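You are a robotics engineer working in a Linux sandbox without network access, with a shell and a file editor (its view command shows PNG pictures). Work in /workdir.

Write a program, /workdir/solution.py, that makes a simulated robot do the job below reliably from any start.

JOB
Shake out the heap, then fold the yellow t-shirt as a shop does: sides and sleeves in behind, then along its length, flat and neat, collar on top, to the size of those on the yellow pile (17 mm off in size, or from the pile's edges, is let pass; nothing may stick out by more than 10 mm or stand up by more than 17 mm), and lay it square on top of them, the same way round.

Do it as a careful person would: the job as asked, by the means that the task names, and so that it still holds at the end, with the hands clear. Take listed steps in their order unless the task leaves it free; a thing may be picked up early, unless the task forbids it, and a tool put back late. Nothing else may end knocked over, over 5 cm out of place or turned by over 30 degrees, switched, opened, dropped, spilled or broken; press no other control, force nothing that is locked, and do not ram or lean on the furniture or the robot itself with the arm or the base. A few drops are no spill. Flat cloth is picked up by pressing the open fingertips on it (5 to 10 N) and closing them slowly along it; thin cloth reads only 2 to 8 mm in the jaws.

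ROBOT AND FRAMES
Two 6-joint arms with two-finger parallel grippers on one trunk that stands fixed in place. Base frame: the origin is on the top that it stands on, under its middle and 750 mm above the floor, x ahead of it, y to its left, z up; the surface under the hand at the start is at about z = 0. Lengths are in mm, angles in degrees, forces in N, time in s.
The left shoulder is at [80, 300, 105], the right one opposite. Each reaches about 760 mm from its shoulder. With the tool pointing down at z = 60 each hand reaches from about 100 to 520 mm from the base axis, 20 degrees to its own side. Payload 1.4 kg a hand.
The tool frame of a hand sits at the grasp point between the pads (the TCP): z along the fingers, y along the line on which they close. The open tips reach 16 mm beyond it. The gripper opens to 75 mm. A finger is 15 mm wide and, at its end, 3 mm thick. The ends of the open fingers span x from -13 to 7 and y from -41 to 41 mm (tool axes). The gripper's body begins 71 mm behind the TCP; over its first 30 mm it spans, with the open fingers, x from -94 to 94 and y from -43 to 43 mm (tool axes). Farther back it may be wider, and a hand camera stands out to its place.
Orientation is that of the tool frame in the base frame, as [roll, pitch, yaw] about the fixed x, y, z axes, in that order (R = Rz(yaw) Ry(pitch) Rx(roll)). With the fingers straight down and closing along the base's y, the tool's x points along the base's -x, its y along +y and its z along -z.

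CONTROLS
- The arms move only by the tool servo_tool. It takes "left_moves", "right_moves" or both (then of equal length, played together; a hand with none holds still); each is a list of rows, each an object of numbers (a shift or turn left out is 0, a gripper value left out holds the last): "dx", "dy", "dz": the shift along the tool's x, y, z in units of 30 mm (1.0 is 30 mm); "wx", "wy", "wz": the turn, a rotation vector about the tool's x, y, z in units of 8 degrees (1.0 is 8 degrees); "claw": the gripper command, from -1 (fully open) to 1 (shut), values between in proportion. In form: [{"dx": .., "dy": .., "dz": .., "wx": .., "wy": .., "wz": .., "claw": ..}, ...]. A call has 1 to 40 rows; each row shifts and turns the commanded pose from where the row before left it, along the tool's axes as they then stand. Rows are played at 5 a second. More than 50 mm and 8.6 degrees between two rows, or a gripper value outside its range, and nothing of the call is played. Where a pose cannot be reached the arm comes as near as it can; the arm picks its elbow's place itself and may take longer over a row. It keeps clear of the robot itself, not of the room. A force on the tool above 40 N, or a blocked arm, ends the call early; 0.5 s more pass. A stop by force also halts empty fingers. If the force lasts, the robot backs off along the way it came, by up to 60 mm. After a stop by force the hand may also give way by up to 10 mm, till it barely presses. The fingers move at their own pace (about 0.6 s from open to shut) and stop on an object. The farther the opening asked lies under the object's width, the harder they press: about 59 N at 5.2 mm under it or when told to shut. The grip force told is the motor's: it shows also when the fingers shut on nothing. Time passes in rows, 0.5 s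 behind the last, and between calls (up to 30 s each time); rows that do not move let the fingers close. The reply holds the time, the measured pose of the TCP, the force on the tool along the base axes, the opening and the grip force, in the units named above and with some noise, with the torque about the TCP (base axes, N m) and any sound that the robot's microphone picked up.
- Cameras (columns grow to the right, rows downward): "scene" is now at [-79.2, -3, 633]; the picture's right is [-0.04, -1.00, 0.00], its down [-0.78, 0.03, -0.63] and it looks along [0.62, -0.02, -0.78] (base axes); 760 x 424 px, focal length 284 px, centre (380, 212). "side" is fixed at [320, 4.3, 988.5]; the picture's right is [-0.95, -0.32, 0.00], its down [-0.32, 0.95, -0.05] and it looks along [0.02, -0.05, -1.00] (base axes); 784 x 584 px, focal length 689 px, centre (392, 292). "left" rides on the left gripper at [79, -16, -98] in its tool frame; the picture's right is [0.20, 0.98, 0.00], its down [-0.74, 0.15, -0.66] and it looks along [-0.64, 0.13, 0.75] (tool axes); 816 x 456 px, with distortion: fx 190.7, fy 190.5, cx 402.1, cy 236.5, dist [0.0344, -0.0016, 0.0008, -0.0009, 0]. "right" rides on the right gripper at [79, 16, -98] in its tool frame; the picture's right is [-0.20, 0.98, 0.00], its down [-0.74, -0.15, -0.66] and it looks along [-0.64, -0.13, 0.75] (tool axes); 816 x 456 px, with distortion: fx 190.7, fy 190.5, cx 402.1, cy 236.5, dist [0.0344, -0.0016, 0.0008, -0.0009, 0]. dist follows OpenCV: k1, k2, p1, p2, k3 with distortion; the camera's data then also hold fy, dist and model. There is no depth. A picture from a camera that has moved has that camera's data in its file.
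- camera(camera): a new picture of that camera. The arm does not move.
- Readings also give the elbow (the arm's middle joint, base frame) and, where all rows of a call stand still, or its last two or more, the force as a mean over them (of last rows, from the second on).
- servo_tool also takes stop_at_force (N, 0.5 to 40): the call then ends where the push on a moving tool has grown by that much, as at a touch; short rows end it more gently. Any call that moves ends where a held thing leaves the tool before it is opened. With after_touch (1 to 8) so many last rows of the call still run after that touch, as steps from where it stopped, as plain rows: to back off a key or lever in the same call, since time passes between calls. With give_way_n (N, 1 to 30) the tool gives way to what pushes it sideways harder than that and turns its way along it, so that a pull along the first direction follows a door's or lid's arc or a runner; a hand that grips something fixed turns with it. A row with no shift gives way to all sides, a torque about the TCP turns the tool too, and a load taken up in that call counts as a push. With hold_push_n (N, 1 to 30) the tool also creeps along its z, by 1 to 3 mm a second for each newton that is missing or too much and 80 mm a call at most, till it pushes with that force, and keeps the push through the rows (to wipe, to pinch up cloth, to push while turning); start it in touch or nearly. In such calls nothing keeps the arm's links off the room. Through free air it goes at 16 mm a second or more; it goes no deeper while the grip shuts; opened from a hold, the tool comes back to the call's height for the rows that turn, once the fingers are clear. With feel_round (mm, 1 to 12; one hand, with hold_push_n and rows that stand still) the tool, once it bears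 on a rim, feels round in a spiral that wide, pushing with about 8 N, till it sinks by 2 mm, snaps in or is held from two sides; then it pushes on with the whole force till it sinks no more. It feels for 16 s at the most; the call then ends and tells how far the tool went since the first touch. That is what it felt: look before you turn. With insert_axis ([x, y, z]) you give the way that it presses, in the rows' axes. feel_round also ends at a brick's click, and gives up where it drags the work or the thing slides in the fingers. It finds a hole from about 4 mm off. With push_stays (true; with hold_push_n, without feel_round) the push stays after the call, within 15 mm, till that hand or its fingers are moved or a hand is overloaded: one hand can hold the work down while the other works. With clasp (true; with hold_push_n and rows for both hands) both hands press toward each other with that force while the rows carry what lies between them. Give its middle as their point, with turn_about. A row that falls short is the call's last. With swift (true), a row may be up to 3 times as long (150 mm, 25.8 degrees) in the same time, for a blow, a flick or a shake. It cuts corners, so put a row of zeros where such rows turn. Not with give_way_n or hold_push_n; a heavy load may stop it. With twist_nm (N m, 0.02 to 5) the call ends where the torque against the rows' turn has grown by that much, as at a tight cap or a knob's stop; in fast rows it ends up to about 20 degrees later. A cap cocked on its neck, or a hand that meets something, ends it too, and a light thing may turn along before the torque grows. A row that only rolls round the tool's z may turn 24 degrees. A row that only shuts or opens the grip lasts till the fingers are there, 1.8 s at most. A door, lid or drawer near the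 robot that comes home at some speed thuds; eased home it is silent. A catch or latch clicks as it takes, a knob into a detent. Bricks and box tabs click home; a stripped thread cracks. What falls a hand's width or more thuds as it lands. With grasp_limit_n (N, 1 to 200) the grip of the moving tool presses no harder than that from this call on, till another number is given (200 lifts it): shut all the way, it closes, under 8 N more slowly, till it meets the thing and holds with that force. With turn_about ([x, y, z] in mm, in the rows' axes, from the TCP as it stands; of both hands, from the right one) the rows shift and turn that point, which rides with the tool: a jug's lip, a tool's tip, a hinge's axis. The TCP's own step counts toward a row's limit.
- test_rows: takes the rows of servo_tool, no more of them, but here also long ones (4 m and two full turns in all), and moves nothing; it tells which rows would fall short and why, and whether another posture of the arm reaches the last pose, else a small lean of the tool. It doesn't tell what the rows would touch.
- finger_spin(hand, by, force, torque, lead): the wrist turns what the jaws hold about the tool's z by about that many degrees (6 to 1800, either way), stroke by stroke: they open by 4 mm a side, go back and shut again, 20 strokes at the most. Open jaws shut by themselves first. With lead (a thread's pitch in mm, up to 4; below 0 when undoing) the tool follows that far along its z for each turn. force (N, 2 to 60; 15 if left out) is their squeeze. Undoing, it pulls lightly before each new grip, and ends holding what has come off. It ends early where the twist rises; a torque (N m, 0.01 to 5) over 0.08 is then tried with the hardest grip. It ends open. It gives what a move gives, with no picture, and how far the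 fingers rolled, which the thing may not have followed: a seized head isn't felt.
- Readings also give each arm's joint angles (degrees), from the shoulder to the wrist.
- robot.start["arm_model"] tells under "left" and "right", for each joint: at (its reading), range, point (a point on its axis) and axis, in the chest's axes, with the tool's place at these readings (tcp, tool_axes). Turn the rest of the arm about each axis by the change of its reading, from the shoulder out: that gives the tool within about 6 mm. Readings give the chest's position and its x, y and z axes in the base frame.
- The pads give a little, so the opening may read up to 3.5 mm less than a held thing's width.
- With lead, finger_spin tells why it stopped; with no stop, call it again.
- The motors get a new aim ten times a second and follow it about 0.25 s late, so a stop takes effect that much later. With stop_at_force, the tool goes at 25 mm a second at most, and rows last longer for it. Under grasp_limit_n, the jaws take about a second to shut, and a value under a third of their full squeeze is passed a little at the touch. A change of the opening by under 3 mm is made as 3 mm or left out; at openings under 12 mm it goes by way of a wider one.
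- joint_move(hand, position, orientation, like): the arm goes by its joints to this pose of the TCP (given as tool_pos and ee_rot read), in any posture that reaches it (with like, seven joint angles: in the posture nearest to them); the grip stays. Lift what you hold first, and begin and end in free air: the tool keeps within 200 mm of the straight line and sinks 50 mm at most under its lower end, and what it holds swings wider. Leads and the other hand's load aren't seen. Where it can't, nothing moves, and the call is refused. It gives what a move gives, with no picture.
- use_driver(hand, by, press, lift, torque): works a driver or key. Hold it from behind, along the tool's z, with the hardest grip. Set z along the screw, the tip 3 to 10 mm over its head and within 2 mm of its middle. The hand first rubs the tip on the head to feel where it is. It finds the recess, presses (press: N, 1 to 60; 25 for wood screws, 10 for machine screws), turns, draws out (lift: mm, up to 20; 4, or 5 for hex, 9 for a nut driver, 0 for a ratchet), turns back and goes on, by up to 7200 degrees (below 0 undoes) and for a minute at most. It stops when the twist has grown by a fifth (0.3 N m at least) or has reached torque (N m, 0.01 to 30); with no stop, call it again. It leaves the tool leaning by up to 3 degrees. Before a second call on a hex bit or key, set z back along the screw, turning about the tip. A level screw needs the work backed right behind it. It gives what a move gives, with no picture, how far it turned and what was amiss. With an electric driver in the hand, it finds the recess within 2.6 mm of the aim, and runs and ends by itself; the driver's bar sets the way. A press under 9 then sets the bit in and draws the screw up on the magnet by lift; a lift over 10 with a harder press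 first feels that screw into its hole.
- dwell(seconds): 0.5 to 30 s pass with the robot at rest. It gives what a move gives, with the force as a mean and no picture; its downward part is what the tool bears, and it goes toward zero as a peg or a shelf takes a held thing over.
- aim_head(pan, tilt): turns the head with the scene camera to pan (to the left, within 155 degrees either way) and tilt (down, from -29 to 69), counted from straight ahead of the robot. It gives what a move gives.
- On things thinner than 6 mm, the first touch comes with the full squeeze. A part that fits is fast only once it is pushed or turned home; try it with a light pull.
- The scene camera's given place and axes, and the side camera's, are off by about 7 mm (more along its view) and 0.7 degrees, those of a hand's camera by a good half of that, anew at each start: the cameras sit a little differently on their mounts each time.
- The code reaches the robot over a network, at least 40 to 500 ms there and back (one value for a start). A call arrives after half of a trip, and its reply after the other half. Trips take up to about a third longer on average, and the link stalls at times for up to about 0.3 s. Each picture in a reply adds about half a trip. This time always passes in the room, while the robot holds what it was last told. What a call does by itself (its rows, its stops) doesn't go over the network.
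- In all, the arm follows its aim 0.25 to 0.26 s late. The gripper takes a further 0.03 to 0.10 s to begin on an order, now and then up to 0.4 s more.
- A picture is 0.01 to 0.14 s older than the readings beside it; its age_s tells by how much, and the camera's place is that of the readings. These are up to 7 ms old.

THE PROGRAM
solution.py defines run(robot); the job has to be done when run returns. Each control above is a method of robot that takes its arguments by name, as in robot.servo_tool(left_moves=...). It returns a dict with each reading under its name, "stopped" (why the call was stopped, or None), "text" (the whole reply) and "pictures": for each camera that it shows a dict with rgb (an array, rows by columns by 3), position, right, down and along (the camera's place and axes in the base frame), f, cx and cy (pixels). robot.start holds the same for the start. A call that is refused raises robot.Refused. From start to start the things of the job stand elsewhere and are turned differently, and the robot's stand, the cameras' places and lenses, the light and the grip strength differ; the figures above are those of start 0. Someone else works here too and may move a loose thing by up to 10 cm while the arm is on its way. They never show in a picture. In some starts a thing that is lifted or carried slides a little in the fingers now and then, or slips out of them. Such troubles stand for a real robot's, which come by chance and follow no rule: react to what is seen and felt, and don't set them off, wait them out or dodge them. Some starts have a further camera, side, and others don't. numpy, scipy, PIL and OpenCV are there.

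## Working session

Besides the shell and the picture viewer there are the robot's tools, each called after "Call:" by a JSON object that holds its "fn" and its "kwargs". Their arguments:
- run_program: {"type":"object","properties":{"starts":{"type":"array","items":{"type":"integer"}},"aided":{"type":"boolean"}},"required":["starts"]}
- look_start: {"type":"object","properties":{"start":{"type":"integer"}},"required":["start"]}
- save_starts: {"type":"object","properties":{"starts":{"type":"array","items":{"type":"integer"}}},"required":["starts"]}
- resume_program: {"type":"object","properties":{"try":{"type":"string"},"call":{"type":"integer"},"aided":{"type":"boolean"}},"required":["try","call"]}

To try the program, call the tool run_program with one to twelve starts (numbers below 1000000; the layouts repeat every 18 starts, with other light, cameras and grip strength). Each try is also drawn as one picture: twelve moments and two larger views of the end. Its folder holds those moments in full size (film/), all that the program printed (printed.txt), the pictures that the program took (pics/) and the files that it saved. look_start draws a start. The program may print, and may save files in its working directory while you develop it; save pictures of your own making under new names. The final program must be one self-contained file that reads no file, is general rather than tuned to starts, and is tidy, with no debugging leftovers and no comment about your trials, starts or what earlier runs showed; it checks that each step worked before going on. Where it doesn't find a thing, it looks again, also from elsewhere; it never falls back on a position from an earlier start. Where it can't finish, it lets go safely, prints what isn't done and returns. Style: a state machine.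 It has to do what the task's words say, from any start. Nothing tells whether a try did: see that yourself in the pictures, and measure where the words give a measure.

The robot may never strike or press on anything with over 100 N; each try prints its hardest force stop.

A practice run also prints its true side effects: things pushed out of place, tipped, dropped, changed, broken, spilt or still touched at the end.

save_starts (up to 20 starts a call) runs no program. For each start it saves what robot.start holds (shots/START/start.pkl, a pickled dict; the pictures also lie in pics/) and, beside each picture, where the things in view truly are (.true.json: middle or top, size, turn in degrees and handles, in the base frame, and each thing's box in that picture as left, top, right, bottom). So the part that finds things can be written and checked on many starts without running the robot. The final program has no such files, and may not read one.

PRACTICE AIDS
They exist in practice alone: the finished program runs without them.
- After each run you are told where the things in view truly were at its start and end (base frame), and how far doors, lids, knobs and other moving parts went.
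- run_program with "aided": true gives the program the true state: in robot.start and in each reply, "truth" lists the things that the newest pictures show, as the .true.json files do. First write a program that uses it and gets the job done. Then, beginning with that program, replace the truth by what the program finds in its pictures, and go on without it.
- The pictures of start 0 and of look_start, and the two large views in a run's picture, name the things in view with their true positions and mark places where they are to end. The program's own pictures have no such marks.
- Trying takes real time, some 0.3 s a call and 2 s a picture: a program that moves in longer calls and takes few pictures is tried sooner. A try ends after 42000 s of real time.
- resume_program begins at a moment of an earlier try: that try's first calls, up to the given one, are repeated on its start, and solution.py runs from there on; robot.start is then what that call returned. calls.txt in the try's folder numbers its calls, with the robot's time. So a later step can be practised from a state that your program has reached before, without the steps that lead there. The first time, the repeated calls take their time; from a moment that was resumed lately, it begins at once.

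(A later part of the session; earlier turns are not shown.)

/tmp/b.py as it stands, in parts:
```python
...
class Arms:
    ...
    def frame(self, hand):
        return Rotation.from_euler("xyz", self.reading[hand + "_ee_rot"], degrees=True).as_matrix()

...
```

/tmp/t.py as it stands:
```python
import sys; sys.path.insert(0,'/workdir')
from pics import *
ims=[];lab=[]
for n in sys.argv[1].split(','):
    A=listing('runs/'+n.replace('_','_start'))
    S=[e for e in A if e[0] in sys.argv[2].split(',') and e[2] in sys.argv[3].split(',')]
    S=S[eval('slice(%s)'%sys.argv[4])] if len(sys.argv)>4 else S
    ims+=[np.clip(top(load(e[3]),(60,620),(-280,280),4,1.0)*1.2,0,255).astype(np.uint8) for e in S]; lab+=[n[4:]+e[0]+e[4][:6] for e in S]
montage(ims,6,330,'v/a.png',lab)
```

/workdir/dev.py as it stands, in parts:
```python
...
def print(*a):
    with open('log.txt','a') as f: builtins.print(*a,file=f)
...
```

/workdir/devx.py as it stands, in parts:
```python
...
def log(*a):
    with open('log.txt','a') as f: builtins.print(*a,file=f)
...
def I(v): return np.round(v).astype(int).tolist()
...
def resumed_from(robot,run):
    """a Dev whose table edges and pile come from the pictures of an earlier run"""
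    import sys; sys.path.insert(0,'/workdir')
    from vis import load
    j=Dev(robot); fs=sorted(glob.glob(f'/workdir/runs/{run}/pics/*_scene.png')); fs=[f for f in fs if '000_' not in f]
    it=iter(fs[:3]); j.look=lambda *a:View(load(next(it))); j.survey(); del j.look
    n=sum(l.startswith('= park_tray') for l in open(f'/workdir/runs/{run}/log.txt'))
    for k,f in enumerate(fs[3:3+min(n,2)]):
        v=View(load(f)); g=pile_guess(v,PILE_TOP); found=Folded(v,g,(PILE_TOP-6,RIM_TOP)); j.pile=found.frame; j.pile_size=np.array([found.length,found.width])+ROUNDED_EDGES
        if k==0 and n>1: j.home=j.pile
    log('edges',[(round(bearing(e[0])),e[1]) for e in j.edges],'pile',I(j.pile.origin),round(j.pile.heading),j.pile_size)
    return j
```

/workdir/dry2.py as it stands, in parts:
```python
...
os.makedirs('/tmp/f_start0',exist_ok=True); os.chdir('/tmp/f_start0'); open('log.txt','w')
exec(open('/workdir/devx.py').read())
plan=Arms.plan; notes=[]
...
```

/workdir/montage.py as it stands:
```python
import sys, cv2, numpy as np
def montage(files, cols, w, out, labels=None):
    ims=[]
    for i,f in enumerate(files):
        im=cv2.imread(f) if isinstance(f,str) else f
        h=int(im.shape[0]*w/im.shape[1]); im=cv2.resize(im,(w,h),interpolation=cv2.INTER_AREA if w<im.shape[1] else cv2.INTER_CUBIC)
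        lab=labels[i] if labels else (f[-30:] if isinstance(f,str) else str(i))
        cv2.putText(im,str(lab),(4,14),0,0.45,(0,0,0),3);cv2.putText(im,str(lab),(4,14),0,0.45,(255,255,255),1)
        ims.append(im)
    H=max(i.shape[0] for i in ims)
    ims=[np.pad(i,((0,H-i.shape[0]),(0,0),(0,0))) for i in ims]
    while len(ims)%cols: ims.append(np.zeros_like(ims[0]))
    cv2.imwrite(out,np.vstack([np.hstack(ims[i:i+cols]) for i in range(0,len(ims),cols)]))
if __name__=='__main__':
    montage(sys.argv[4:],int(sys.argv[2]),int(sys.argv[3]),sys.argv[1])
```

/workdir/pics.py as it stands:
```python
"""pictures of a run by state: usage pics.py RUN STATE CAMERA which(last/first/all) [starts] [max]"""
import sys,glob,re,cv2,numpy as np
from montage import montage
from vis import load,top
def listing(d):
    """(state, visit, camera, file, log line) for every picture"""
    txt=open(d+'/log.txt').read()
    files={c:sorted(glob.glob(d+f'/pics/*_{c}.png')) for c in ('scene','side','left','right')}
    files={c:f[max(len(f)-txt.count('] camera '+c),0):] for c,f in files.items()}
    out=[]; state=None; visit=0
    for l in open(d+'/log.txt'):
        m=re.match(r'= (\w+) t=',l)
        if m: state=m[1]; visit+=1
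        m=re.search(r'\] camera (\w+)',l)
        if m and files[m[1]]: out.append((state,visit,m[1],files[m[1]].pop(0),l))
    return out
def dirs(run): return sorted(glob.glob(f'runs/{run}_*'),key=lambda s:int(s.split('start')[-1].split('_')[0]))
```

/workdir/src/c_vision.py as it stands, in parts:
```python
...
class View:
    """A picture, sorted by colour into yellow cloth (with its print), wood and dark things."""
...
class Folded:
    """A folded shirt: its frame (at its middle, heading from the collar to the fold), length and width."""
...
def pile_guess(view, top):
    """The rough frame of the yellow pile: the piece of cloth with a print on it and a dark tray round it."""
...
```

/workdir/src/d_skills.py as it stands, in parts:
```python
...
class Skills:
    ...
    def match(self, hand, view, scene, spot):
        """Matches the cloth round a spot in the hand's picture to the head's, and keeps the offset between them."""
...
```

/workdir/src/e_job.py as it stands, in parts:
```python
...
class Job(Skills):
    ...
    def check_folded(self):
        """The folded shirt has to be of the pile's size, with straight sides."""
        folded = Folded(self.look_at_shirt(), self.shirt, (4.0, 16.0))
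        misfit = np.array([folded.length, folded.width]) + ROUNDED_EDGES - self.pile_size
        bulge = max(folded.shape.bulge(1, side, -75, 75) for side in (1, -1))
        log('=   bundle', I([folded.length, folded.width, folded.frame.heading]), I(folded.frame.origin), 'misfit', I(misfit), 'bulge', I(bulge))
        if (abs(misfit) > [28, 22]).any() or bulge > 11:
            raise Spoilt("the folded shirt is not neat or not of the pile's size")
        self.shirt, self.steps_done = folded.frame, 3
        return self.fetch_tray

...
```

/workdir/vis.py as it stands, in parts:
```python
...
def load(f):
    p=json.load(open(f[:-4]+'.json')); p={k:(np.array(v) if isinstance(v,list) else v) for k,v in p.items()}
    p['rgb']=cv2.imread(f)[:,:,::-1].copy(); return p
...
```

```bash
cd /workdir && grep -E "=   (spread|cuff|side|strip|crowding|retry|corners)|TROUBLE" runs/069*/log.txt | grep -v -E "236|251" | sed 's/runs.069_start//; s/.log.txt//' | cut -c1-200; python /tmp/t.py 069_234,069_244,069_245,069_239 fold_side,fold_length scene 0,6
```

```text
234:=   spread [441, 159, 222, 212, 1] [130, -6]
234:=   cuff [332, 223]
234:=   crowding [0.6]
234:=   side 1.0 [94, 94, 94, 94, 96, 98, 96, 96, 98]
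234:=   cuff [352, -187]
234:=   crowding [1.6, 0.0]
234:=   retry the fingers hold too little
234:=   cuff [318, -213]
234:=   crowding [0.5]
234:=   side -1.0 [0, 0, 94, 94, 98, 100, 100, 102, 102]
234:=   strip [438, 81, -1] [122, 3] [[74, -73], [81, -81], [90, -88], [97, -92]]
234:=   crowding [0.1]
234:=   retry the fingers hold too little
234:=   strip [432, 82, -2] [121, 2] [[75, -70], [82, -85], [94, -86], [105, -86]]
234:=   crowding [0.2]
234:=   retry no clear way for the arm
234:=   strip [432, 82, -3] [121, 4] [[74, -70], [82, -84], [95, -85], [107, -83]]
234:=   crowding [0.5]
234:=   corners [[345, 95], [347, -111]] across [64, -71]
234:=   corners [[343, 96], [340, -125]] across [64, -71]
234:= TROUBLE Spoilt the shirt does not lie square on the pile | line []
234:=   spread [450, 159, 190, 240, 1] [128, -5]
234:=   cuff [370, 189]
234:=   crowding [1.6, 0.1]
234:=   side 1.0 [94, 96, 96, 98, 98, 98, 98, 100, 100]
234:=   cuff [338, -235]
234:=   crowding [0.6]
234:=   retry the fingers hold too little
234:=   cuff [338, -237]
234:=   crowding [1.7, 0.9, 0.6]
234:=   side -1.0 [88, 88, 88, 90, 90, 92, 92, 92, 92]
234:=   strip [442, 75, 3] [109, -15] [[66, -66], [77, -77], [84, -81], [97, -86]]
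234:= TROUBLE Spoilt the sides are not folded in as they should be | line ['take', 'hem_ends']
237:=   retry the fingers hold too little
237:=   spread [432, 159, 210, 242, 7] [129, 3]
237:=   cuff [336, 211]
237:=   crowding [0.6]
237:=   retry no clear way for the arm
237:=   cuff [336, 211]
237:=   crowding [2.2, 0.5]
237:= TROUBLE Trouble a move was stopped | line ['move', 'play']
237:= TROUBLE Trouble a move was stopped | line ['grab', 'move', 'play']
237:= TROUBLE Spoilt the hem does not lie open | line ['take', 'hem_corners']
239:=   spread [388, 159, 246, 250, 0] [128, 9]
239:=   cuff [324, 239]
239:=   crowding [0.4]
239:=   side 1.0 [76, 78, 78, 82, 86, 90, 94, 98, 98]
239:=   cuff [312, -231]
239:=   crowding [0.2]
239:=   side -1.0 [0, 34, 48, 66, 78, 82, 84, 88, 90]
239:=   strip [397, 79, -3] [123, 18] [[73, -71], [79, -81], [83, -81], [93, -77]]
239:=   crowding [0.6]
239:=   corners [[374, 87], [366, -85]] across [53, -52]
239:=   corners [[368, 95], [359, -90]] across [53, -52]
239:= TROUBLE Spoilt the shirt does not lie square on the pile | line []
241:=   spread [387, 155, 242, 196, -3] [122, 8]
241:=   cuff [320, 245]
241:=   crowding [0.1]
241:=   side 1.0 [90, 90, 90, 92, 92, 94, 94, 92, 90]
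241:=   cuff [348, -191]
241:=   crowding [0.6]
241:=   retry no clear way for the arm
241:=   cuff [342, -191]
241:=   crowding [1.8, 0.3]
241:=   side -1.0 [0, 86, 86, 86, 86, 86, 86, 86, 86]
241:=   strip [393, 82, -5] [120, 14] [[76, -76], [82, -83], [88, -85], [93, -85]]
241:=   crowding [0.9, 1.0, 0.5]
241:=   retry the fingers hold too little
241:=   strip [398, 82, -5] [116, 13] [[74, -78], [83, -83], [89, -83], [95, -83]]
241:=   crowding [1.0, 1.2, 0.8]
241:=   retry the fingers hold too little
241:=   strip [404, 82, -3] [112, 9] [[76, -77], [83, -82], [85, -87], [89, -91]]
241:=   crowding [1.0, 1.2, 0.8]
241:=   corners [[372, 87], [366, -100]] across [59, -61]
241:=   corners [[367, 89], [362, -100]] across [59, -61]
241:= TROUBLE Spoilt the shirt does not lie square on the pile | line []
242:=   spread [435, 159, 204, 238, -1] [121, 9]
242:=   cuff [346, 203]
242:=   crowding [1.7, 0.1]
242:=   side 1.0 [92, 96, 96, 96, 98, 96, 96, 98, 98]
242:=   cuff [316, -231]
242:=   crowding [0.0]
242:=   side -1.0 [88, 88, 90, 88, 76, 0, 0, 0, 0]
242:=   strip [433, 84, 3] [105, -9] [[83, -78], [86, -87], [86, -87], [88, -95]]
242:=   crowding [0.7]
242:=   corners [[378, 93], [370, -88]] across [57, -55]
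242:=   corners [[380, 94], [354, -105]] across [57, -55]
244:=   spread [437, 158, 198, 240, 8] [128, -7]
244:=   spread [438, 158, 194, 230, 6] [136, -11]
244:=   cuff [348, 193]
244:=   crowding [0.4]
244:=   side 1.0 [78, 78, 76, 76, 78, 76, 76, 78, 78]
244:=   cuff [326, -223]
244:=   crowding [0.9, 0.0]
244:=   side -1.0 [76, 76, 78, 80, 80, 82, 80, 82, 84]
244:=   strip [427, 72, 8] [140, -6] [[69, -69], [73, -73], [73, -73], [79, -73]]
244:=   crowding [0.3]
244:=   corners [[351, 82], [383, -83]] across [53, -58]
244:=   corners [[357, 77], [372, -93]] across [53, -58]
245:=   spread [443, 159, 248, 190, 7] [125, -21]
245:=   cuff [318, 245]
245:=   crowding [0.8, 0.0]
245:=   side 1.0 [78, 78, 76, 76, 76, 74, 74, 74, 74]
245:=   cuff [364, -183]
245:=   crowding [1.6, 0.6]
245:=   side -1.0 [76, 76, 56, 56, 56, 76, 80, 80, 82]
245:=   strip [442, 75, 6] [119, -23] [[73, -70], [75, -77], [78, -76], [76, -77]]
245:=   crowding [0.7, 1.0, 0.8]
245:=   corners [[336, 71], [388, -89]] across [53, -59]
245:=   corners [[344, 60], [385, -97]] across [53, -59]
246:=   spread [446, 153, 172, 206, 0] [137, 7]
246:=   cuff [380, 171]
246:=   crowding [1.8, 0.3]
246:=   retry the fingers hold too little
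246:=   cuff [384, 171]
246:=   crowding [1.5, 0.2]
246:=   retry the fingers hold too little
246:=   cuff [390, 175]
246:=   crowding [1.5, 0.6]
246:=   retry the fingers hold too little
246:= TROUBLE Trouble the fingers hold too little | line ['take', 'check_grip']
248:=   spread [445, 160, 234, 246, 19] [142, -112]
248:=   cuff [284, 225]
248:=   crowding [0.0]
248:=   side 1.0 [96, 96, 96, 96, 96, 100, 108, 112, 104]
248:=   side 1.0 [94, 92, 92, 92, 94, 96, 98, 104, 104]
248:=   cuff [324, -235]
248:=   crowding [0.9, 1.0, 0.7, 0.5]
248:=   retry the fingers hold too little
248:=   cuff [324, -243]
248:=   crowding [1.5, 1.7, 0.8, 1.2, 0.6]
248:=   side -1.0 [98, 100, 100, 100, 100, 102, 102, 104, 104]
248:=   strip [434, 85, 19] [138, -125] [[83, -86], [85, -85], [87, -88], [90, -92]]
248:=   crowding [0.9, 0.9, 0.3]
248:=   retry the fingers hold too little
248:=   strip [434, 85, 19] [134, -128] [[81, -85], [85, -84], [87, -87], [94, -89]]
248:=   crowding [1.5, 1.5, 0.9]
248:=   corners [[350, 90], [375, -99]] across [59, -68]
248:=   corners [[350, 83], [367, -105]] across [59, -68]
248:= TROUBLE Spoilt the folded shirt is not neat or not of the pile's size | line []
248:=   spread [424, 158, 240, 220, 20] [154, -110]
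248:=   cuff [274, 231]
248:=   crowding [0.0]
248:=   side 1.0 [96, 96, 96, 96, 98, 102, 104, 106, 102]
248:=   side 1.0 [96, 96, 96, 96, 96, 98, 100, 104, 102]
248:=   cuff [310, -211]
248:=   crowding [1.1, 0.9, 0.6]
248:=   retry the fingers hold too little
248:=   cuff [302, -225]
248:=   crowding [1.6, 3.4, 1.4, 2.5, 0.7, 1.9]
248:=   retry the fingers hold too little
248:=   cuff [314, -231]
248:=   crowding [2.3, 3.6, 3.3, 2.9, 1.8, 1.7]
248:=   retry no clear way for the arm
248:= TROUBLE Blocked no clear way for the arm | line ['take', 'pinch', 'hover', 'move']
249:=   spread [390, 159, 240, 212, 1] [135, -9]
249:=   cuff [332, 237]
249:=   crowding [0.3]
249:=   side 1.0 [82, 84, 86, 88, 88, 90, 92, 92, 92]
249:=   cuff [332, -207]
249:=   crowding [0.1]
249:=   side -1.0 [88, 90, 94, 94, 96, 92, 94, 96, 98]
249:=   strip [401, 81, 0] [134, -5] [[79, -74], [76, -82], [91, -82], [102, -82]]
249:=   crowding [0.3]
249:=   corners [[373, 103], [388, -85]] across [59, -51]
249:=   corners [[355, 121], [371, -92]] across [59, -51]
```

View /workdir/v/a.png

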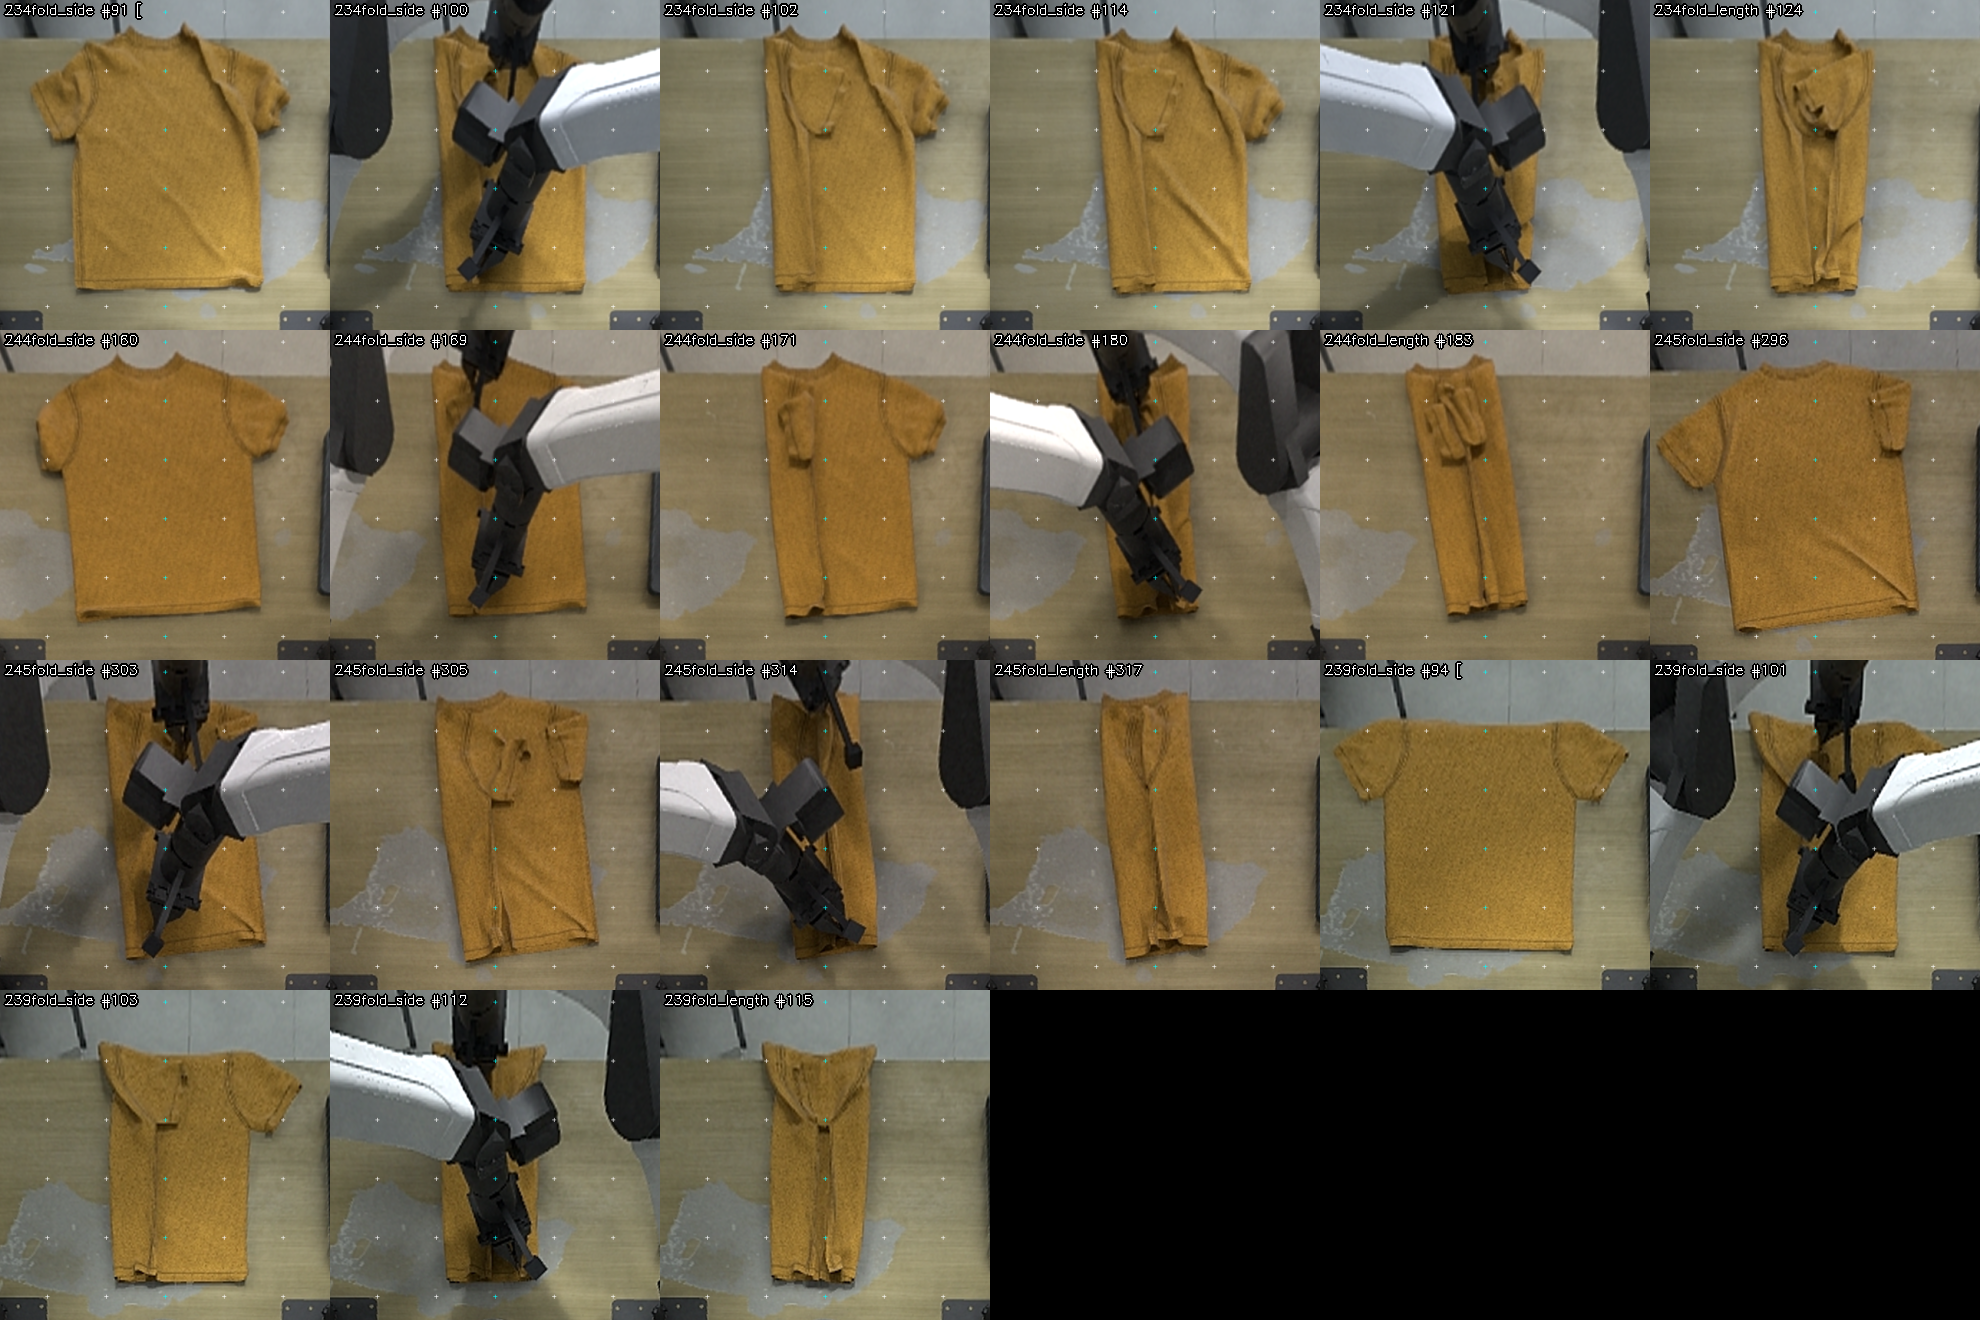

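```bash
cd /workdir && cat > /tmp/ps.py <<'E'
import sys,glob; sys.path.insert(0,'/workdir')
exec(open('/workdir/devx.py').read())
from pics import *
for d in sorted(glob.glob('runs/069_*')+glob.glob('runs/067_*')):
    A=listing(d); o=[]
    for e in [e for e in A if e[0] in('park_tray','fetch_tray') and e[2]=='scene'][:5]:
        v=View(load(e[3])); g=pile_guess(v,PILE_TOP)
        if g is None: continue
        f=Folded(v,g,(PILE_TOP-6,RIM_TOP)); o.append(f'{I(f.frame.origin)}{f.frame.heading:.0f}: {f.length:.0f}x{f.width:.0f}')
    sp=[l.split('[')[1].split(',')[1] for l in open(d+'/log.txt') if l.startswith('=   spread')]
    print(d[-3:],' | '.join(o).replace(', ',','),sp)
E
python /tmp/ps.py
```

```text
216 [369,-345]22: 222x185 | [308,-394]3: 226x185 | [309,-394]3: 226x185 | [384,-239]1: 226x180 | [386,-240]0: 224x180 [' 156', ' 160']
217 [317,-423]-5: 221x181 | [318,-425]-5: 221x182 | [391,-219]3: 221x180 | [392,-219]2: 221x180 | [310,-395]1: 220x181 [' 155', ' 199', ' 182', ' 192', ' 157']
220 [339,-261]31: 214x182 | [307,-391]3: 220x181 | [308,-391]3: 218x181 | [386,-217]-0: 218x175 | [385,-218]-0: 220x175 [' 154']
222 [363,-426]19: 229x194 | [361,-426]19: 229x195 []
223 [306,-472]8: 221x188 | [310,-474]8: 226x190 | [371,-222]5: 229x183 | [380,-229]5: 229x184 | [382,-233]7: 225x185 [' 161', ' 160']
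224 [323,-448]7: 222x185 | [322,-447]6: 222x185 | [393,-261]1: 220x181 | [394,-265]2: 220x182 | [310,-393]1: 221x183 [' 158', ' 155']
225 [284,-412]-11: 221x182 | [284,-410]-10: 223x182 | [284,-410]-11: 223x182 [' 152']
226 [345,-32]-17: 222x174 | [314,-369]5: 223x186 | [302,-392]7: 220x184 | [302,-392]7: 222x186 | [303,-391]6: 221x185 [' 159']
229 [292,-422]16: 211x178 | [293,-422]12: 214x178 | [388,-240]1: 211x174 | [389,-244]-2: 211x174 | [320,-391]0: 214x178 [' 158']
230 [520,-193]38: 226x191 | [420,-427]23: 226x193 | [419,-427]22: 223x193 | [420,-425]20: 223x193 [' 156']
232 [315,-450]26: 214x185 | [314,-449]24: 212x185 | [371,-224]10: 220x183 | [372,-219]4: 218x179 | [383,-217]8: 220x180 [' 159']
233 [294,-338]26: 217x188 | [290,-335]27: 217x188 | [305,-402]1: 223x188 | [305,-403]3: 223x187 | [393,-242]1: 225x180 [' 151']
234 [371,-346]22: 223x188 | [310,-396]1: 226x188 | [309,-396]1: 226x187 | [395,-262]0: 226x184 | [395,-263]-1: 226x184 [' 159', ' 159']
236 [317,-401]-17: 226x180 | [309,-401]2: 223x185 | [309,-401]1: 224x185 | [309,-402]3: 224x186 []
237 [328,4]-2: 227x174 | [305,-381]3: 225x185 | [305,-382]2: 226x185 | [306,-381]3: 226x184 [' 159']
239 [294,-225]10: 220x182 | [302,-396]5: 223x184 | [302,-397]6: 221x186 | [393,-226]-1: 220x179 | [394,-229]-2: 220x180 [' 159']
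241 [291,-465]6: 217x181 | [291,-467]6: 215x181 | [384,-240]3: 218x178 | [387,-244]1: 217x178 | [317,-387]-1: 220x180 [' 155']
242 [324,-438]8: 223x186 | [327,-436]6: 223x185 | [391,-251]1: 223x182 [' 159']
244 [352,-29]-17: 226x172 | [307,-365]5: 220x181 | [306,-387]-0: 222x181 | [307,-387]-1: 223x182 | [391,-223]-1: 223x179 [' 158', ' 158']
245 [312,-203]-21: 229x175 | [313,-384]4: 228x189 | [313,-385]4: 227x190 | [388,-227]-0: 227x183 [' 159']
246 [383,-208]-2: 227x177 | [310,-399]2: 227x186 | [309,-399]1: 226x186 [' 153']
248 [509,-214]37: 220x189 | [426,-430]21: 223x190 | [425,-430]22: 221x190 | [425,-430]21: 223x189 [' 160', ' 158']
249 [286,-268]-16: 226x178 | [311,-401]0: 226x188 | [312,-402]1: 223x188 | [395,-226]1: 226x183 [' 159']
251 [310,-325]27: 222x188 | [306,-393]2: 228x188 | [307,-393]2: 226x187 | [306,-393]2: 226x188 []
```

```bash
cd /workdir && grep -n -A32 "^= fold_side" runs/069_start237/log.txt | cut -c1-330 | head -60; python /tmp/t.py 069_237,069_246,069_248 fold_side scene 0,8
```

```text
186:= fold_side t=290.6 #131
187- #132 [3426s t=] camera scene  [[146,-151,8],[114,138,9],[454,237,11],[491,-193,7]] n[548,61,2] open 0.95 top 36.0
188-=   cuff [336, 211]
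189-=   crowding [0.6]
190- #133 [3430s t=296.1]    | l14 [452,246,54] e[122,-74,-176] a[26,2,4] F[1,0,1] g30.0/0 | r14 [154,159,52] e[-176,479,-178] a[26,-2,-4] F[-1,-5,0] g30.0/0
191- #134 [3430s t=] camera left 
192- #135 [3431s t=] camera right 
193-    match left [438, 246] offset [12, 0] level 2 moved 2
194-    match right [150, 158] offset [-15, 10] level -0 moved 21
195-=   retry no clear way for the arm
196- #136 [3432s t=298.6]    | l3 [452,246,114] e[3,0,62] a[40,3,7] F[1,0,-2] g30.0/0 | r3 [155,161,117] e[1,0,66] a[14,4,16] F[1,4,1] g30.0/0
197- #137 [3434s t=301.8]    | l12 [330,320,228] e[-119,75,111] a[40,3,7] F[-1,-1,-2] g30.0/0 | r12 [331,-317,226] e[177,-478,111] a[17,19,16] F[-3,0,-4] g30.0/0
198- #138 [3435s t=] camera scene  [[146,-151,8],[114,138,9],[454,237,11],[491,-193,7]] n[548,61,2] open 0.95 top 36.0
199-=   cuff [336, 211]
200-=   crowding [2.2, 0.5]
201- #139 [3438s t=306.6]    | l13 [452,246,53] e[122,-74,-177] a[26,2,4] F[0,1,2] g30.0/0 | r13 [134,171,49] e[-196,491,-181] a[26,-2,-4] F[2,5,1] g30.0/0
202- #140 [3439s t=] camera left 
203- #141 [3440s t=] camera right 
204-    match left [438, 246] offset [0, -2] level 2 moved 12
205-    match right [150, 158] offset [-16, 8] level -0 moved 3
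206- #142 [3451s t=309.7]    | l6 [442,244,16] e[-8,-1,-37] a[20,0,7] F[-1,0,5] g30.0/0 | r6 [133,166,23] e[-1,-2,-27] a[-10,1,-16] F[2,4,8] g30.0/0
207-    match left [438, 246] offset [6, 0] level -5 moved 6
208-    match right [150, 158] offset [-16, 9] level 3 moved 2
209- #143 [3460s t=310.7]    | l1 [436,246,22] e[-2,2,14] a[20,0,7] F[0,0,-2] g30.0/0 | r1 [133,164,37] e[0,-2,37] a[-10,1,-16] F[-1,-1,-1] g30.0/0
210- #144 [3473s t=312.8]    | l6 [448,246,15] e[10,1,-12] a[20,0,7] F[-1,0,9] g30.0/0 | r6 [132,168,23] e[-1,2,-11] a[-10,1,-16] F[4,6,6] g30.0/0
211- #145 [3569s t=323.8]    | l3 [453,242,16] e[9,-3,15] a[20,0,7] F[0,0,7] g1.5/54 | r3 [132,167,24] e[-1,0,20] a[-10,1,-16] F[1,1,5] g1.1/3
212- #146 [3593s t=326.1]   stopped in row 4 (right hand): the held thing left the tool; the commanded pose is now the measured one | l12 [447,212,87] e[6,-34,87] a[20,0,7] F[-1,0,-2] g1.5/54 | r12 [136,144,58] e[2,-22,54] a[-10,1,-16] F[0,0,-1] g0.8/0
213-   >> stopped in row 4 (right hand): the held thing left the tool; the commanded pose is now the measured one
214-= TROUBLE Trouble a move was stopped | line ['move', 'play']
215- #147 [3603s t=327.7]    | l3 [446,212,154] e[0,0,67] a[20,3,7] F[-3,1,-2] g29.6/0 | r3 [138,148,121] e[2,3,63] a[-11,4,-16] F[2,7,2] g29.6/0
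216- #148 [3605s t=330.9]    | l12 [330,317,230] e[-117,105,78] a[20,3,7] F[0,1,-2] g29.6/0 | r12 [327,-318,226] e[191,-462,102] a[-10,9,-16] F[-2,1,-4] g29.6/0
217-= park_tray t=330.9 #148
218- #149 [3606s t=332.9]    | l5 [271,316,400] e[-59,-4,170] a[26,2,4] F[-1,-1,1] g29.6/0 | r5 [270,-322,399] e[-60,-2,169] a[26,-2,-4] F[0,-1,2] g29.6/0
```

View /workdir/v/a.png

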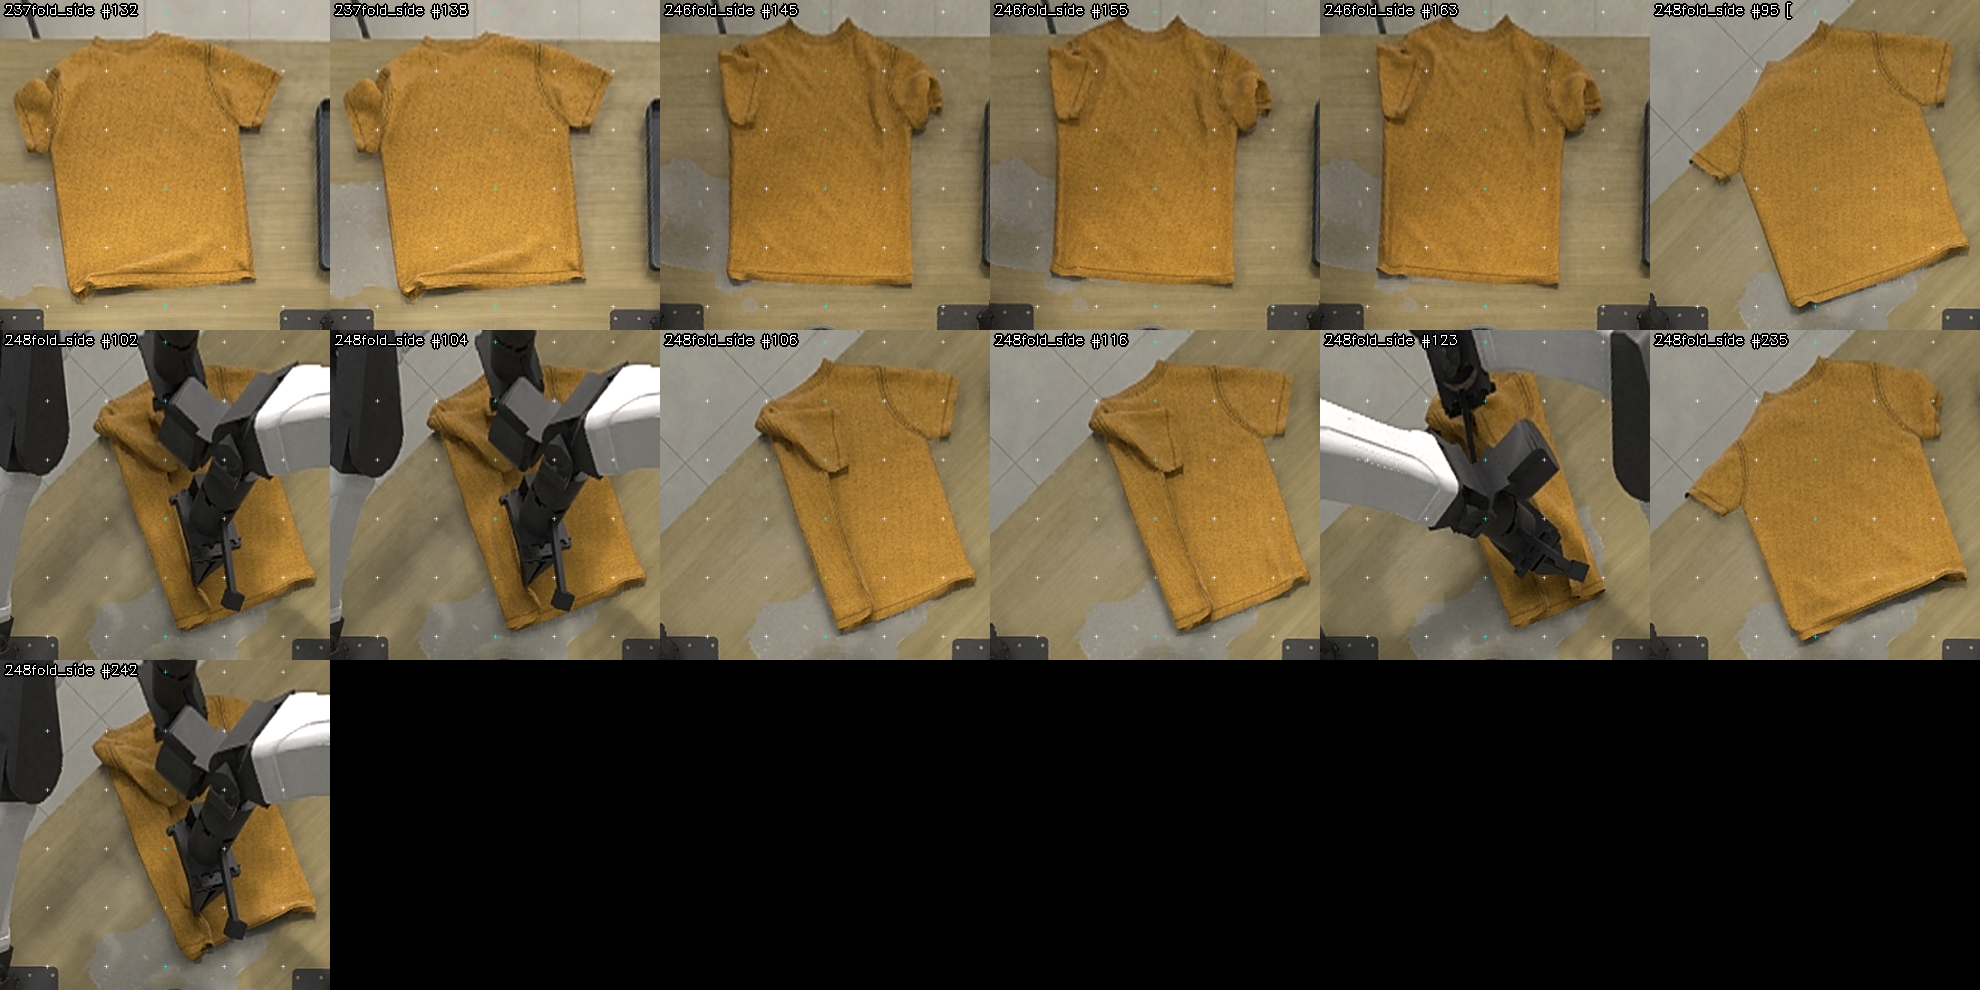

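```bash
cd /workdir && grep -A42 "^= fold_side" runs/069_start246/log.txt | cut -c1-250 | head -50; grep -B3 -A3 "stopped in row" runs/069_start237/log.txt | cut -c1-330 | tail -12
```

```text
= fold_side t=296.6 #144
 #145 [3958s t=] camera scene  [[133,-149,2],[135,153,9],[496,103,12],[436,-207,1]] n[550,1,2] open 0.9 top 32.0
=   cuff [380, 171]
=   crowding [1.8, 0.3]
 #146 [3962s t=302.0]    | l13 [507,157,52] e[177,-163,-178] a[26,2,4] F[-1,-1,1] g30.2/0 | r13 [154,157,49] e[-176,477,-181] a[26,-2,-4] F[0,1,2] g29.8/0
 #147 [3963s t=] camera left 
 #148 [3964s t=] camera right 
    match left [517, 170] offset [8, -16] level -1 moved 20
    match right [159, 158] offset [-3, -10] level -2 moved 12
 #149 [3981s t=305.0]    | l7 [534,150,21] e[29,-6,-27] a[31,-18,-27] F[-3,0,5] g30.2/0 | r7 [153,148,22] e[0,-11,-26] a[-9,3,-30] F[-1,-4,8] g30.0/1
    match left [517, 170] offset [15, -16] level 2 moved 8
    match right [159, 158] offset [-4, -10] level 2 moved 2
 #150 [3989s t=305.9]    | l1 [521,154,26] e[-3,0,27] a[31,-18,-27] F[0,1,-2] g30.2/0 | r1 [153,147,37] e[-3,0,38] a[-9,3,-30] F[-1,-5,-1] g29.8/0
 #151 [4010s t=307.9]    | l6 [541,149,22] e[17,-4,-12] a[31,-18,-27] F[-2,1,5] g30.2/0 | r6 [153,148,22] e[-3,1,-12] a[-9,3,-30] F[3,4,8] g29.8/1
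 #152 [4082s t=315.0]    | l4 [537,148,22] e[5,-5,20] a[31,-18,-27] F[0,-1,3] g0.0/36 | r4 [152,148,22] e[-2,1,20] a[-9,3,-30] F[1,-1,7] g3.8/6
=   retry the fingers hold too little
 #153 [4101s t=317.0]    | l3 [523,158,65] e[0,0,63] a[31,-18,-27] F[5,-1,1] g30.0/0 | r3 [155,144,65] e[-1,-2,62] a[-9,3,-30] F[0,-1,-2] g29.5/0
 #154 [4103s t=320.1]    | l12 [332,319,230] e[-191,161,163] a[31,-18,-27] F[0,-2,-1] g30.0/0 | r12 [329,-321,230] e[172,-467,162] a[-9,3,-30] F[-1,0,0] g29.5/0
 #155 [4104s t=] camera scene  [[133,-138,2],[148,167,11],[499,103,12],[434,-206,1]] n[556,4,2] open 0.9 top 31.0
=   cuff [384, 171]
=   crowding [1.5, 0.2]
 #156 [4108s t=325.4]    | l14 [524,172,56] e[194,-148,-174] a[26,2,4] F[0,0,1] g30.0/0 | r14 [160,161,53] e[-170,481,-177] a[26,-2,-4] F[-3,-8,-2] g29.5/0
 #157 [4109s t=] camera left 
 #158 [4109s t=] camera right 
    match left [521, 170] offset [10, -15] level 2 moved 18
    match right [159, 162] offset [-4, -9] level 3 moved 10
 #159 [4126s t=328.4]    | l7 [543,152,21] e[21,-18,-30] a[34,-12,-17] F[-4,2,4] g30.0/0 | r7 [153,154,22] e[-7,-7,-30] a[-9,3,-30] F[3,2,8] g29.8/0
    match left [521, 170] offset [14, -16] level 1 moved 3
    match right [159, 162] offset [-4, -10] level 3 moved 2
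 #160 [4198s t=335.6]    | l4 [539,151,22] e[7,-4,20] a[34,-12,-17] F[1,0,4] g0.0/39 | r4 [153,154,22] e[-2,1,20] a[-9,3,-30] F[0,0,6] g3.8/8
=   retry the fingers hold too little
 #161 [4214s t=337.6]    | l3 [522,158,63] e[2,1,62] a[34,-12,-17] F[-3,2,-2] g30.0/0 | r3 [155,150,67] e[-2,-1,64] a[-9,3,-30] F[0,-1,-2] g29.5/0
 #162 [4216s t=340.8]    | l12 [331,318,228] e[-190,161,162] a[34,-12,-17] F[0,0,0] g30.0/0 | r12 [330,-318,231] e[173,-469,164] a[-8,8,-30] F[2,2,2] g29.5/0
 #163 [4217s t=] camera scene  [[133,-130,2],[152,174,13],[500,106,12],[435,-205,1]] n[558,6,2] open 0.9 top 30.0
=   cuff [390, 175]
=   crowding [1.5, 0.6]
 #164 [4221s t=345.9]    | l14 [528,175,55] e[198,-145,-175] a[26,2,4] F[1,1,2] g30.0/0 | r14 [160,166,54] e[-170,486,-176] a[26,-2,-4] F[-1,-3,0] g29.5/0
 #165 [4221s t=] camera left 
 #166 [4222s t=] camera right 
    match left [527, 174] offset [8, -20] level 1 moved 21
    match right [159, 166] offset [-3, -9] level 3 moved 9
 #167 [4234s t=349.1]    | l7 [545,151,22] e[18,-23,-29] a[35,-22,-30] F[-1,1,5] g30.0/0 | r7 [154,160,22] e[-5,-7,-30] a[-9,3,-27] F[3,4,10] g29.5/0
    match left [527, 174] offset [14, -21] level 3 moved 6
= TROUBLE Trouble a move was stopped | line ['move', 'play']
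 #147 [3603s t=327.7]    | l3 [446,212,154] e[0,0,67] a[20,3,7] F[-3,1,-2] g29.6/0 | r3 [138,148,121] e[2,3,63] a[-11,4,-16] F[2,7,2] g29.6/0
 #148 [3605s t=330.9]    | l12 [330,317,230] e[-117,105,78] a[20,3,7] F[0,1,-2] g29.6/0 | r12 [327,-318,226] e[191,-462,102] a[-10,9,-16] F[-2,1,-4] g29.6/0
--
 #156 [3613s t=] camera left 
 #157 [3616s t=346.6]    | l11 [378,27,78] e[73,-3,-152] a[21,-23,-48] F[-1,0,0] g0.0/41
 #158 [3618s t=350.9]    | l9 [381,25,40] e[0,0,-36] a[8,-7,-41] F[0,0,1] g0.0/42
 #159 [3623s t=353.3]   stopped in row 6 (left hand): the force on the tool passed its limit at 42 N (the readings are from after the stop); the commanded pose is now the measured one | l9 [381,23,21] e[0,-2,-19] a[8,-7,-41] F[2,-2,0] g55.1/0
   >> stopped in row 6 (left hand): the force on the tool passed its limit at 42 N (the readings are from after the stop); the commanded pose is now the measured one
= TROUBLE Trouble a move was stopped | line ['grab', 'move', 'play']
 #160 [3637s t=355.3]    | l3 [382,23,78] e[1,0,58] a[8,-7,-40] F[-3,4,-2] g29.3/0 | r3 [267,-319,463] e[-3,1,63] a[62,-6,-5] F[0,0,-4] g29.6/0
 #161 [3638s t=357.7]    | l8 [331,324,228] e[-50,301,143] a[8,-7,-40] F[4,-1,2] g29.3/0 | r8 [326,-321,228] e[56,-1,-236] a[69,-7,-5] F[-2,-1,-4] g29.6/0
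```

```bash
cd /workdir && cat > /tmp/grips.py <<'E'
import sys,glob,re
for d in sorted(glob.glob('runs/069_*')+glob.glob('runs/067_*')):
    L=open(d+'/log.txt').read().split('\n'); st=None; o=[]
    for i,l in enumerate(L):
        m=re.match(r'= (\w+) t=',l)
        if m:
            st=m[1]
            if st in('fold_side','fold_length','stack'): o.append('\n    '+st)
        if st in('fold_side','fold_length','stack'):
            g=re.findall(r' g([\d.]+)/(\d+)',l)
            p=[x for x in L[:i] if re.search(r' g[\d.]+/',x)]
            if len(g)==2 and max(float(a) for a,b in g)<14 and float(re.findall(r' g([\d.]+)/',p[-1])[0])>20: o.append(f'({g[0][0]}/{g[0][1]} {g[1][0]}/{g[1][1]})')
            if 'retry' in l: o.append('R:'+l[10:22])
            if 'TROUBLE' in l: o.append('!!'+l[10:40])
    print(d[-3:],' '.join(o).replace('\n    ','| '))
E
python /tmp/grips.py
```

```text
216 | fold_side (2.4/9 2.7/59) | fold_side (2.4/59 2.4/59) | fold_length (3.1/59 3.1/59) | stack (6.8/20 7.5/21) | fold_side (3.1/59 1.7/59) | fold_side (2.0/59 0.0/41) R:the fingers  (2.7/59 2.7/59) | fold_length (3.4/59 3.1/59) | stack (6.8/22 7.5/23)
217 | fold_side (2.7/24 2.2/49) | fold_side (5.7/8 2.7/53) | fold_length (3.6/53 3.2/52) | stack (7.8/24 7.4/22) | fold_side (2.2/53 2.0/53) | fold_side (2.7/53 4.2/53) | fold_length (3.4/53 3.1/53) | stack (8.1/21 6.9/12)
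220 | fold_side (2.0/50 2.0/50) | fold_side (3.5/10 3.5/9) | fold_length (7.0/5 3.0/50) | stack R:no clear way R:no clear way R:no clear way !!Blocked no clear way for the a
222 
223 | fold_side (2.2/59 2.2/58) | fold_side (2.0/58 2.0/58) | fold_length (2.9/58 4.0/10) | stack (7.9/13 8.6/20) | fold_side (2.4/58 2.2/58) | fold_side (2.2/56 2.4/58) | fold_length (3.3/58 4.6/10) | stack (7.0/14 7.9/22)
224 | fold_side (4.2/8 2.3/56) | fold_side R:no clear way (2.5/56 2.1/56) | fold_length (3.4/56 2.9/56) | stack (7.6/21 8.2/17) | fold_side (1.7/56 2.3/56) | fold_side R:a move was s (2.3/56 2.3/56) | fold_length R:no clear way (2.9/56 4.9/12) | stack (6.8/18 7.0/23)
225 | fold_side (0.0/46 2.2/60) R:the fingers  (1.2/60 1.9/60) | fold_side (3.6/8 2.6/60) | fold_length R:no clear way R:no clear way R:no clear way !!Blocked no clear way for the a
226 | fold_side (1.7/51 2.2/51) | fold_side (3.6/17 2.0/51) | fold_length (5.3/6 3.4/51)
229 | fold_side (2.2/56 2.2/55) | fold_side R:no clear way (2.5/55 1.1/55) | fold_length (2.5/55 4.5/8) | stack (8.7/17 7.6/30)
230 | fold_side (2.5/26 2.6/14) | fold_side R:no clear way R:no clear way R:no clear way !!Blocked no clear way for the a
232 | fold_side (0.0/38 2.1/51) R:the fingers  (2.3/51 2.1/54) | fold_side (3.2/24 2.8/17) | fold_length (3.0/54 2.8/54) | stack (7.6/17 7.6/18)
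233 | fold_side R:no clear way (2.3/57 2.5/57) | fold_side (5.6/7 1.7/58) | fold_length (2.0/56 3.4/14) R:the fingers  (4.0/19 3.4/56) | stack R:a move was s (7.6/21 8.6/27)
234 | fold_side (1.6/59 2.2/59) | fold_side (2.8/59 0.0/46) R:the fingers  (2.8/59 1.9/58) | fold_length (1.9/59 2.9/59) R:the fingers  R:no clear way (2.8/59 3.6/59) | stack (6.7/22 7.2/17) | fold_side (1.6/59 2.1/59) | fold_side (2.0/59 0.0/45) R:the fingers  (2.0/59 2.3/6) | fold_length !!Spoilt the sides are not folde
236 
237 | fold_side R:no clear way (1.5/54 1.1/3) !!Trouble a move was stopped | l
239 | fold_side (2.3/55 2.0/55) | fold_side (2.3/55 3.1/16) | fold_length (5.5/6 4.3/9) | stack (7.4/22 7.0/21)
241 | fold_side (2.0/58 2.0/58) | fold_side R:no clear way (2.4/54 3.2/16) | fold_length (1.8/58 0.0/41) R:the fingers  (1.8/58 1.8/58) R:the fingers  (1.4/58 2.2/58) | stack (7.8/16 7.6/14)
242 | fold_side (1.9/56 3.2/21) | fold_side (2.2/56 2.6/25) | fold_length (3.8/9 3.8/11) | stack (8.0/13 8.3/15)
244 | fold_side (2.0/51 2.0/20) | fold_side (2.9/51 2.0/51) | fold_length (3.2/50 2.9/51) | stack (8.1/18 7.0/21)
245 | fold_side (2.3/56 1.7/56) | fold_side (4.3/12 1.7/56) | fold_length (3.3/56 3.0/56) | stack (7.3/11 7.3/15)
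246 | fold_side (0.0/36 3.8/6) R:the fingers  (0.0/39 3.8/8) R:the fingers  (0.0/39 3.2/6) R:the fingers  !!Trouble the fingers hold too l
248 | fold_side (2.7/11 2.7/14) | fold_side (2.2/60 0.0/42) R:the fingers  (1.8/60 1.8/60) | fold_length (2.4/60 2.0/60) R:the fingers  (2.8/28 2.9/10) | fold_side (2.0/60 2.2/60) | fold_side (0.0/46 3.6/10) R:the fingers  (0.0/46 2.9/61) R:the fingers  R:no clear way !!Blocked no clear way for the a
249 | fold_side (1.8/49 2.4/53) | fold_side (2.1/53 2.8/53) | fold_length (3.1/53 3.1/53) | stack (7.0/19 7.7/20)
251 
```

```bash
cd /workdir && cat /tmp/cuff.py; cat > /tmp/cuff2.py <<'E'
import sys,glob,re,numpy as np
rows=[]
for d in sorted(glob.glob('runs/069_*')+glob.glob('runs/067_*')):
    L=open(d+'/log.txt').read().split('\n'); st=None; M={}; last=99
    for i,l in enumerate(L):
        m=re.match(r'= (\w+) t=',l)
        if m: st=m[1]
        if st!='fold_side': continue
        if l.startswith('=   cuff'): c=eval(l[9:]); h='left' if c[1]>0 else 'right'
        m=re.match(r'    match (\w+) (\[.*?\]) offset (\[.*?\]) level (\S+) moved (\d+)',l)
        if m: M[m[1]]=(np.array(eval(m[2])),np.array(eval(m[3])),m[4],m[5])
        if '| l' in l and '| r' in l:
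            m=re.search(r'\| '+h[0]+r'\d+ (\S+) e\S+ a(\S+) F(\S+) g([\d.]+)/(\d+)',l); g=float(m[4])
            if g<14 and last>20:
                p=np.array(eval(m[1])); xy,off,lv,mv=M[h]; s=1 if h=='left' else -1; e=(p[:2]-xy-off)*[1,s]; a=np.array(eval(m[2]))*[1,s,s]
                rows.append((g,d[-3:],h[0],c,'r',round(np.linalg.norm(xy-[60,300*s])),'err',e.tolist(),'att',a.tolist(),'F',m[3],'off',(off*[1,s]).tolist(),'lvl',lv,'mv',mv))
            last=g
for r in sorted(rows): print(*r)
E
python /tmp/cuff2.py
```

```text
import sys; sys.path.insert(0,'/workdir')
from pics import *
import json
for _f in sorted(glob.glob('/workdir/src/[a-c]_*.py')): exec(open(_f).read())
ims=[];lab=[]
for d in dirs(sys.argv[1]):
    n=d.split('start')[-1]
    A=listing(d); f=lambda st,c:[e[3] for e in A if e[0]==st and e[2]==c]
    if not f('fold_side','scene'): continue
    p=load(f('fold_side','scene')[0]); v=View(p)
    L=[l for l in open(d+'/log.txt') if l.startswith('=   spread')][-1]; a,b=re.findall(r'\[.*?\]',L); a,b=eval(a),eval(b)
    fr=Frame(b,a[-1]); sh=lying(v,fr,(-40,500),(-270,290)); marks=[]
    for side in (1,-1):
        border=sh.border(1,side,220,420); top_=border[np.argmax(border@[0.6,side]),0]; u,w=border[np.argmin(abs(border[:,0]-top_+14))]; marks.append(fr.place([u,w-8*side]))
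    ims.append(top(p,(80,620),(-300,300),4,1.3,False,marks)); lab.append(n)
montage(ims,4,460,'v/a.png',lab)Traceback (most recent call last):
  File "/tmp/cuff2.py", line 9, in <module>
    if l.startswith('=   cuff'): c=eval(l[9:]); h='left' if c[1]>0 else 'right'
                                   ~~~~^^^^^^^
  File "<string>", line 1
    [344, 223] near [22, 20] [0.3]
               ^^^^
SyntaxError: invalid syntax
```

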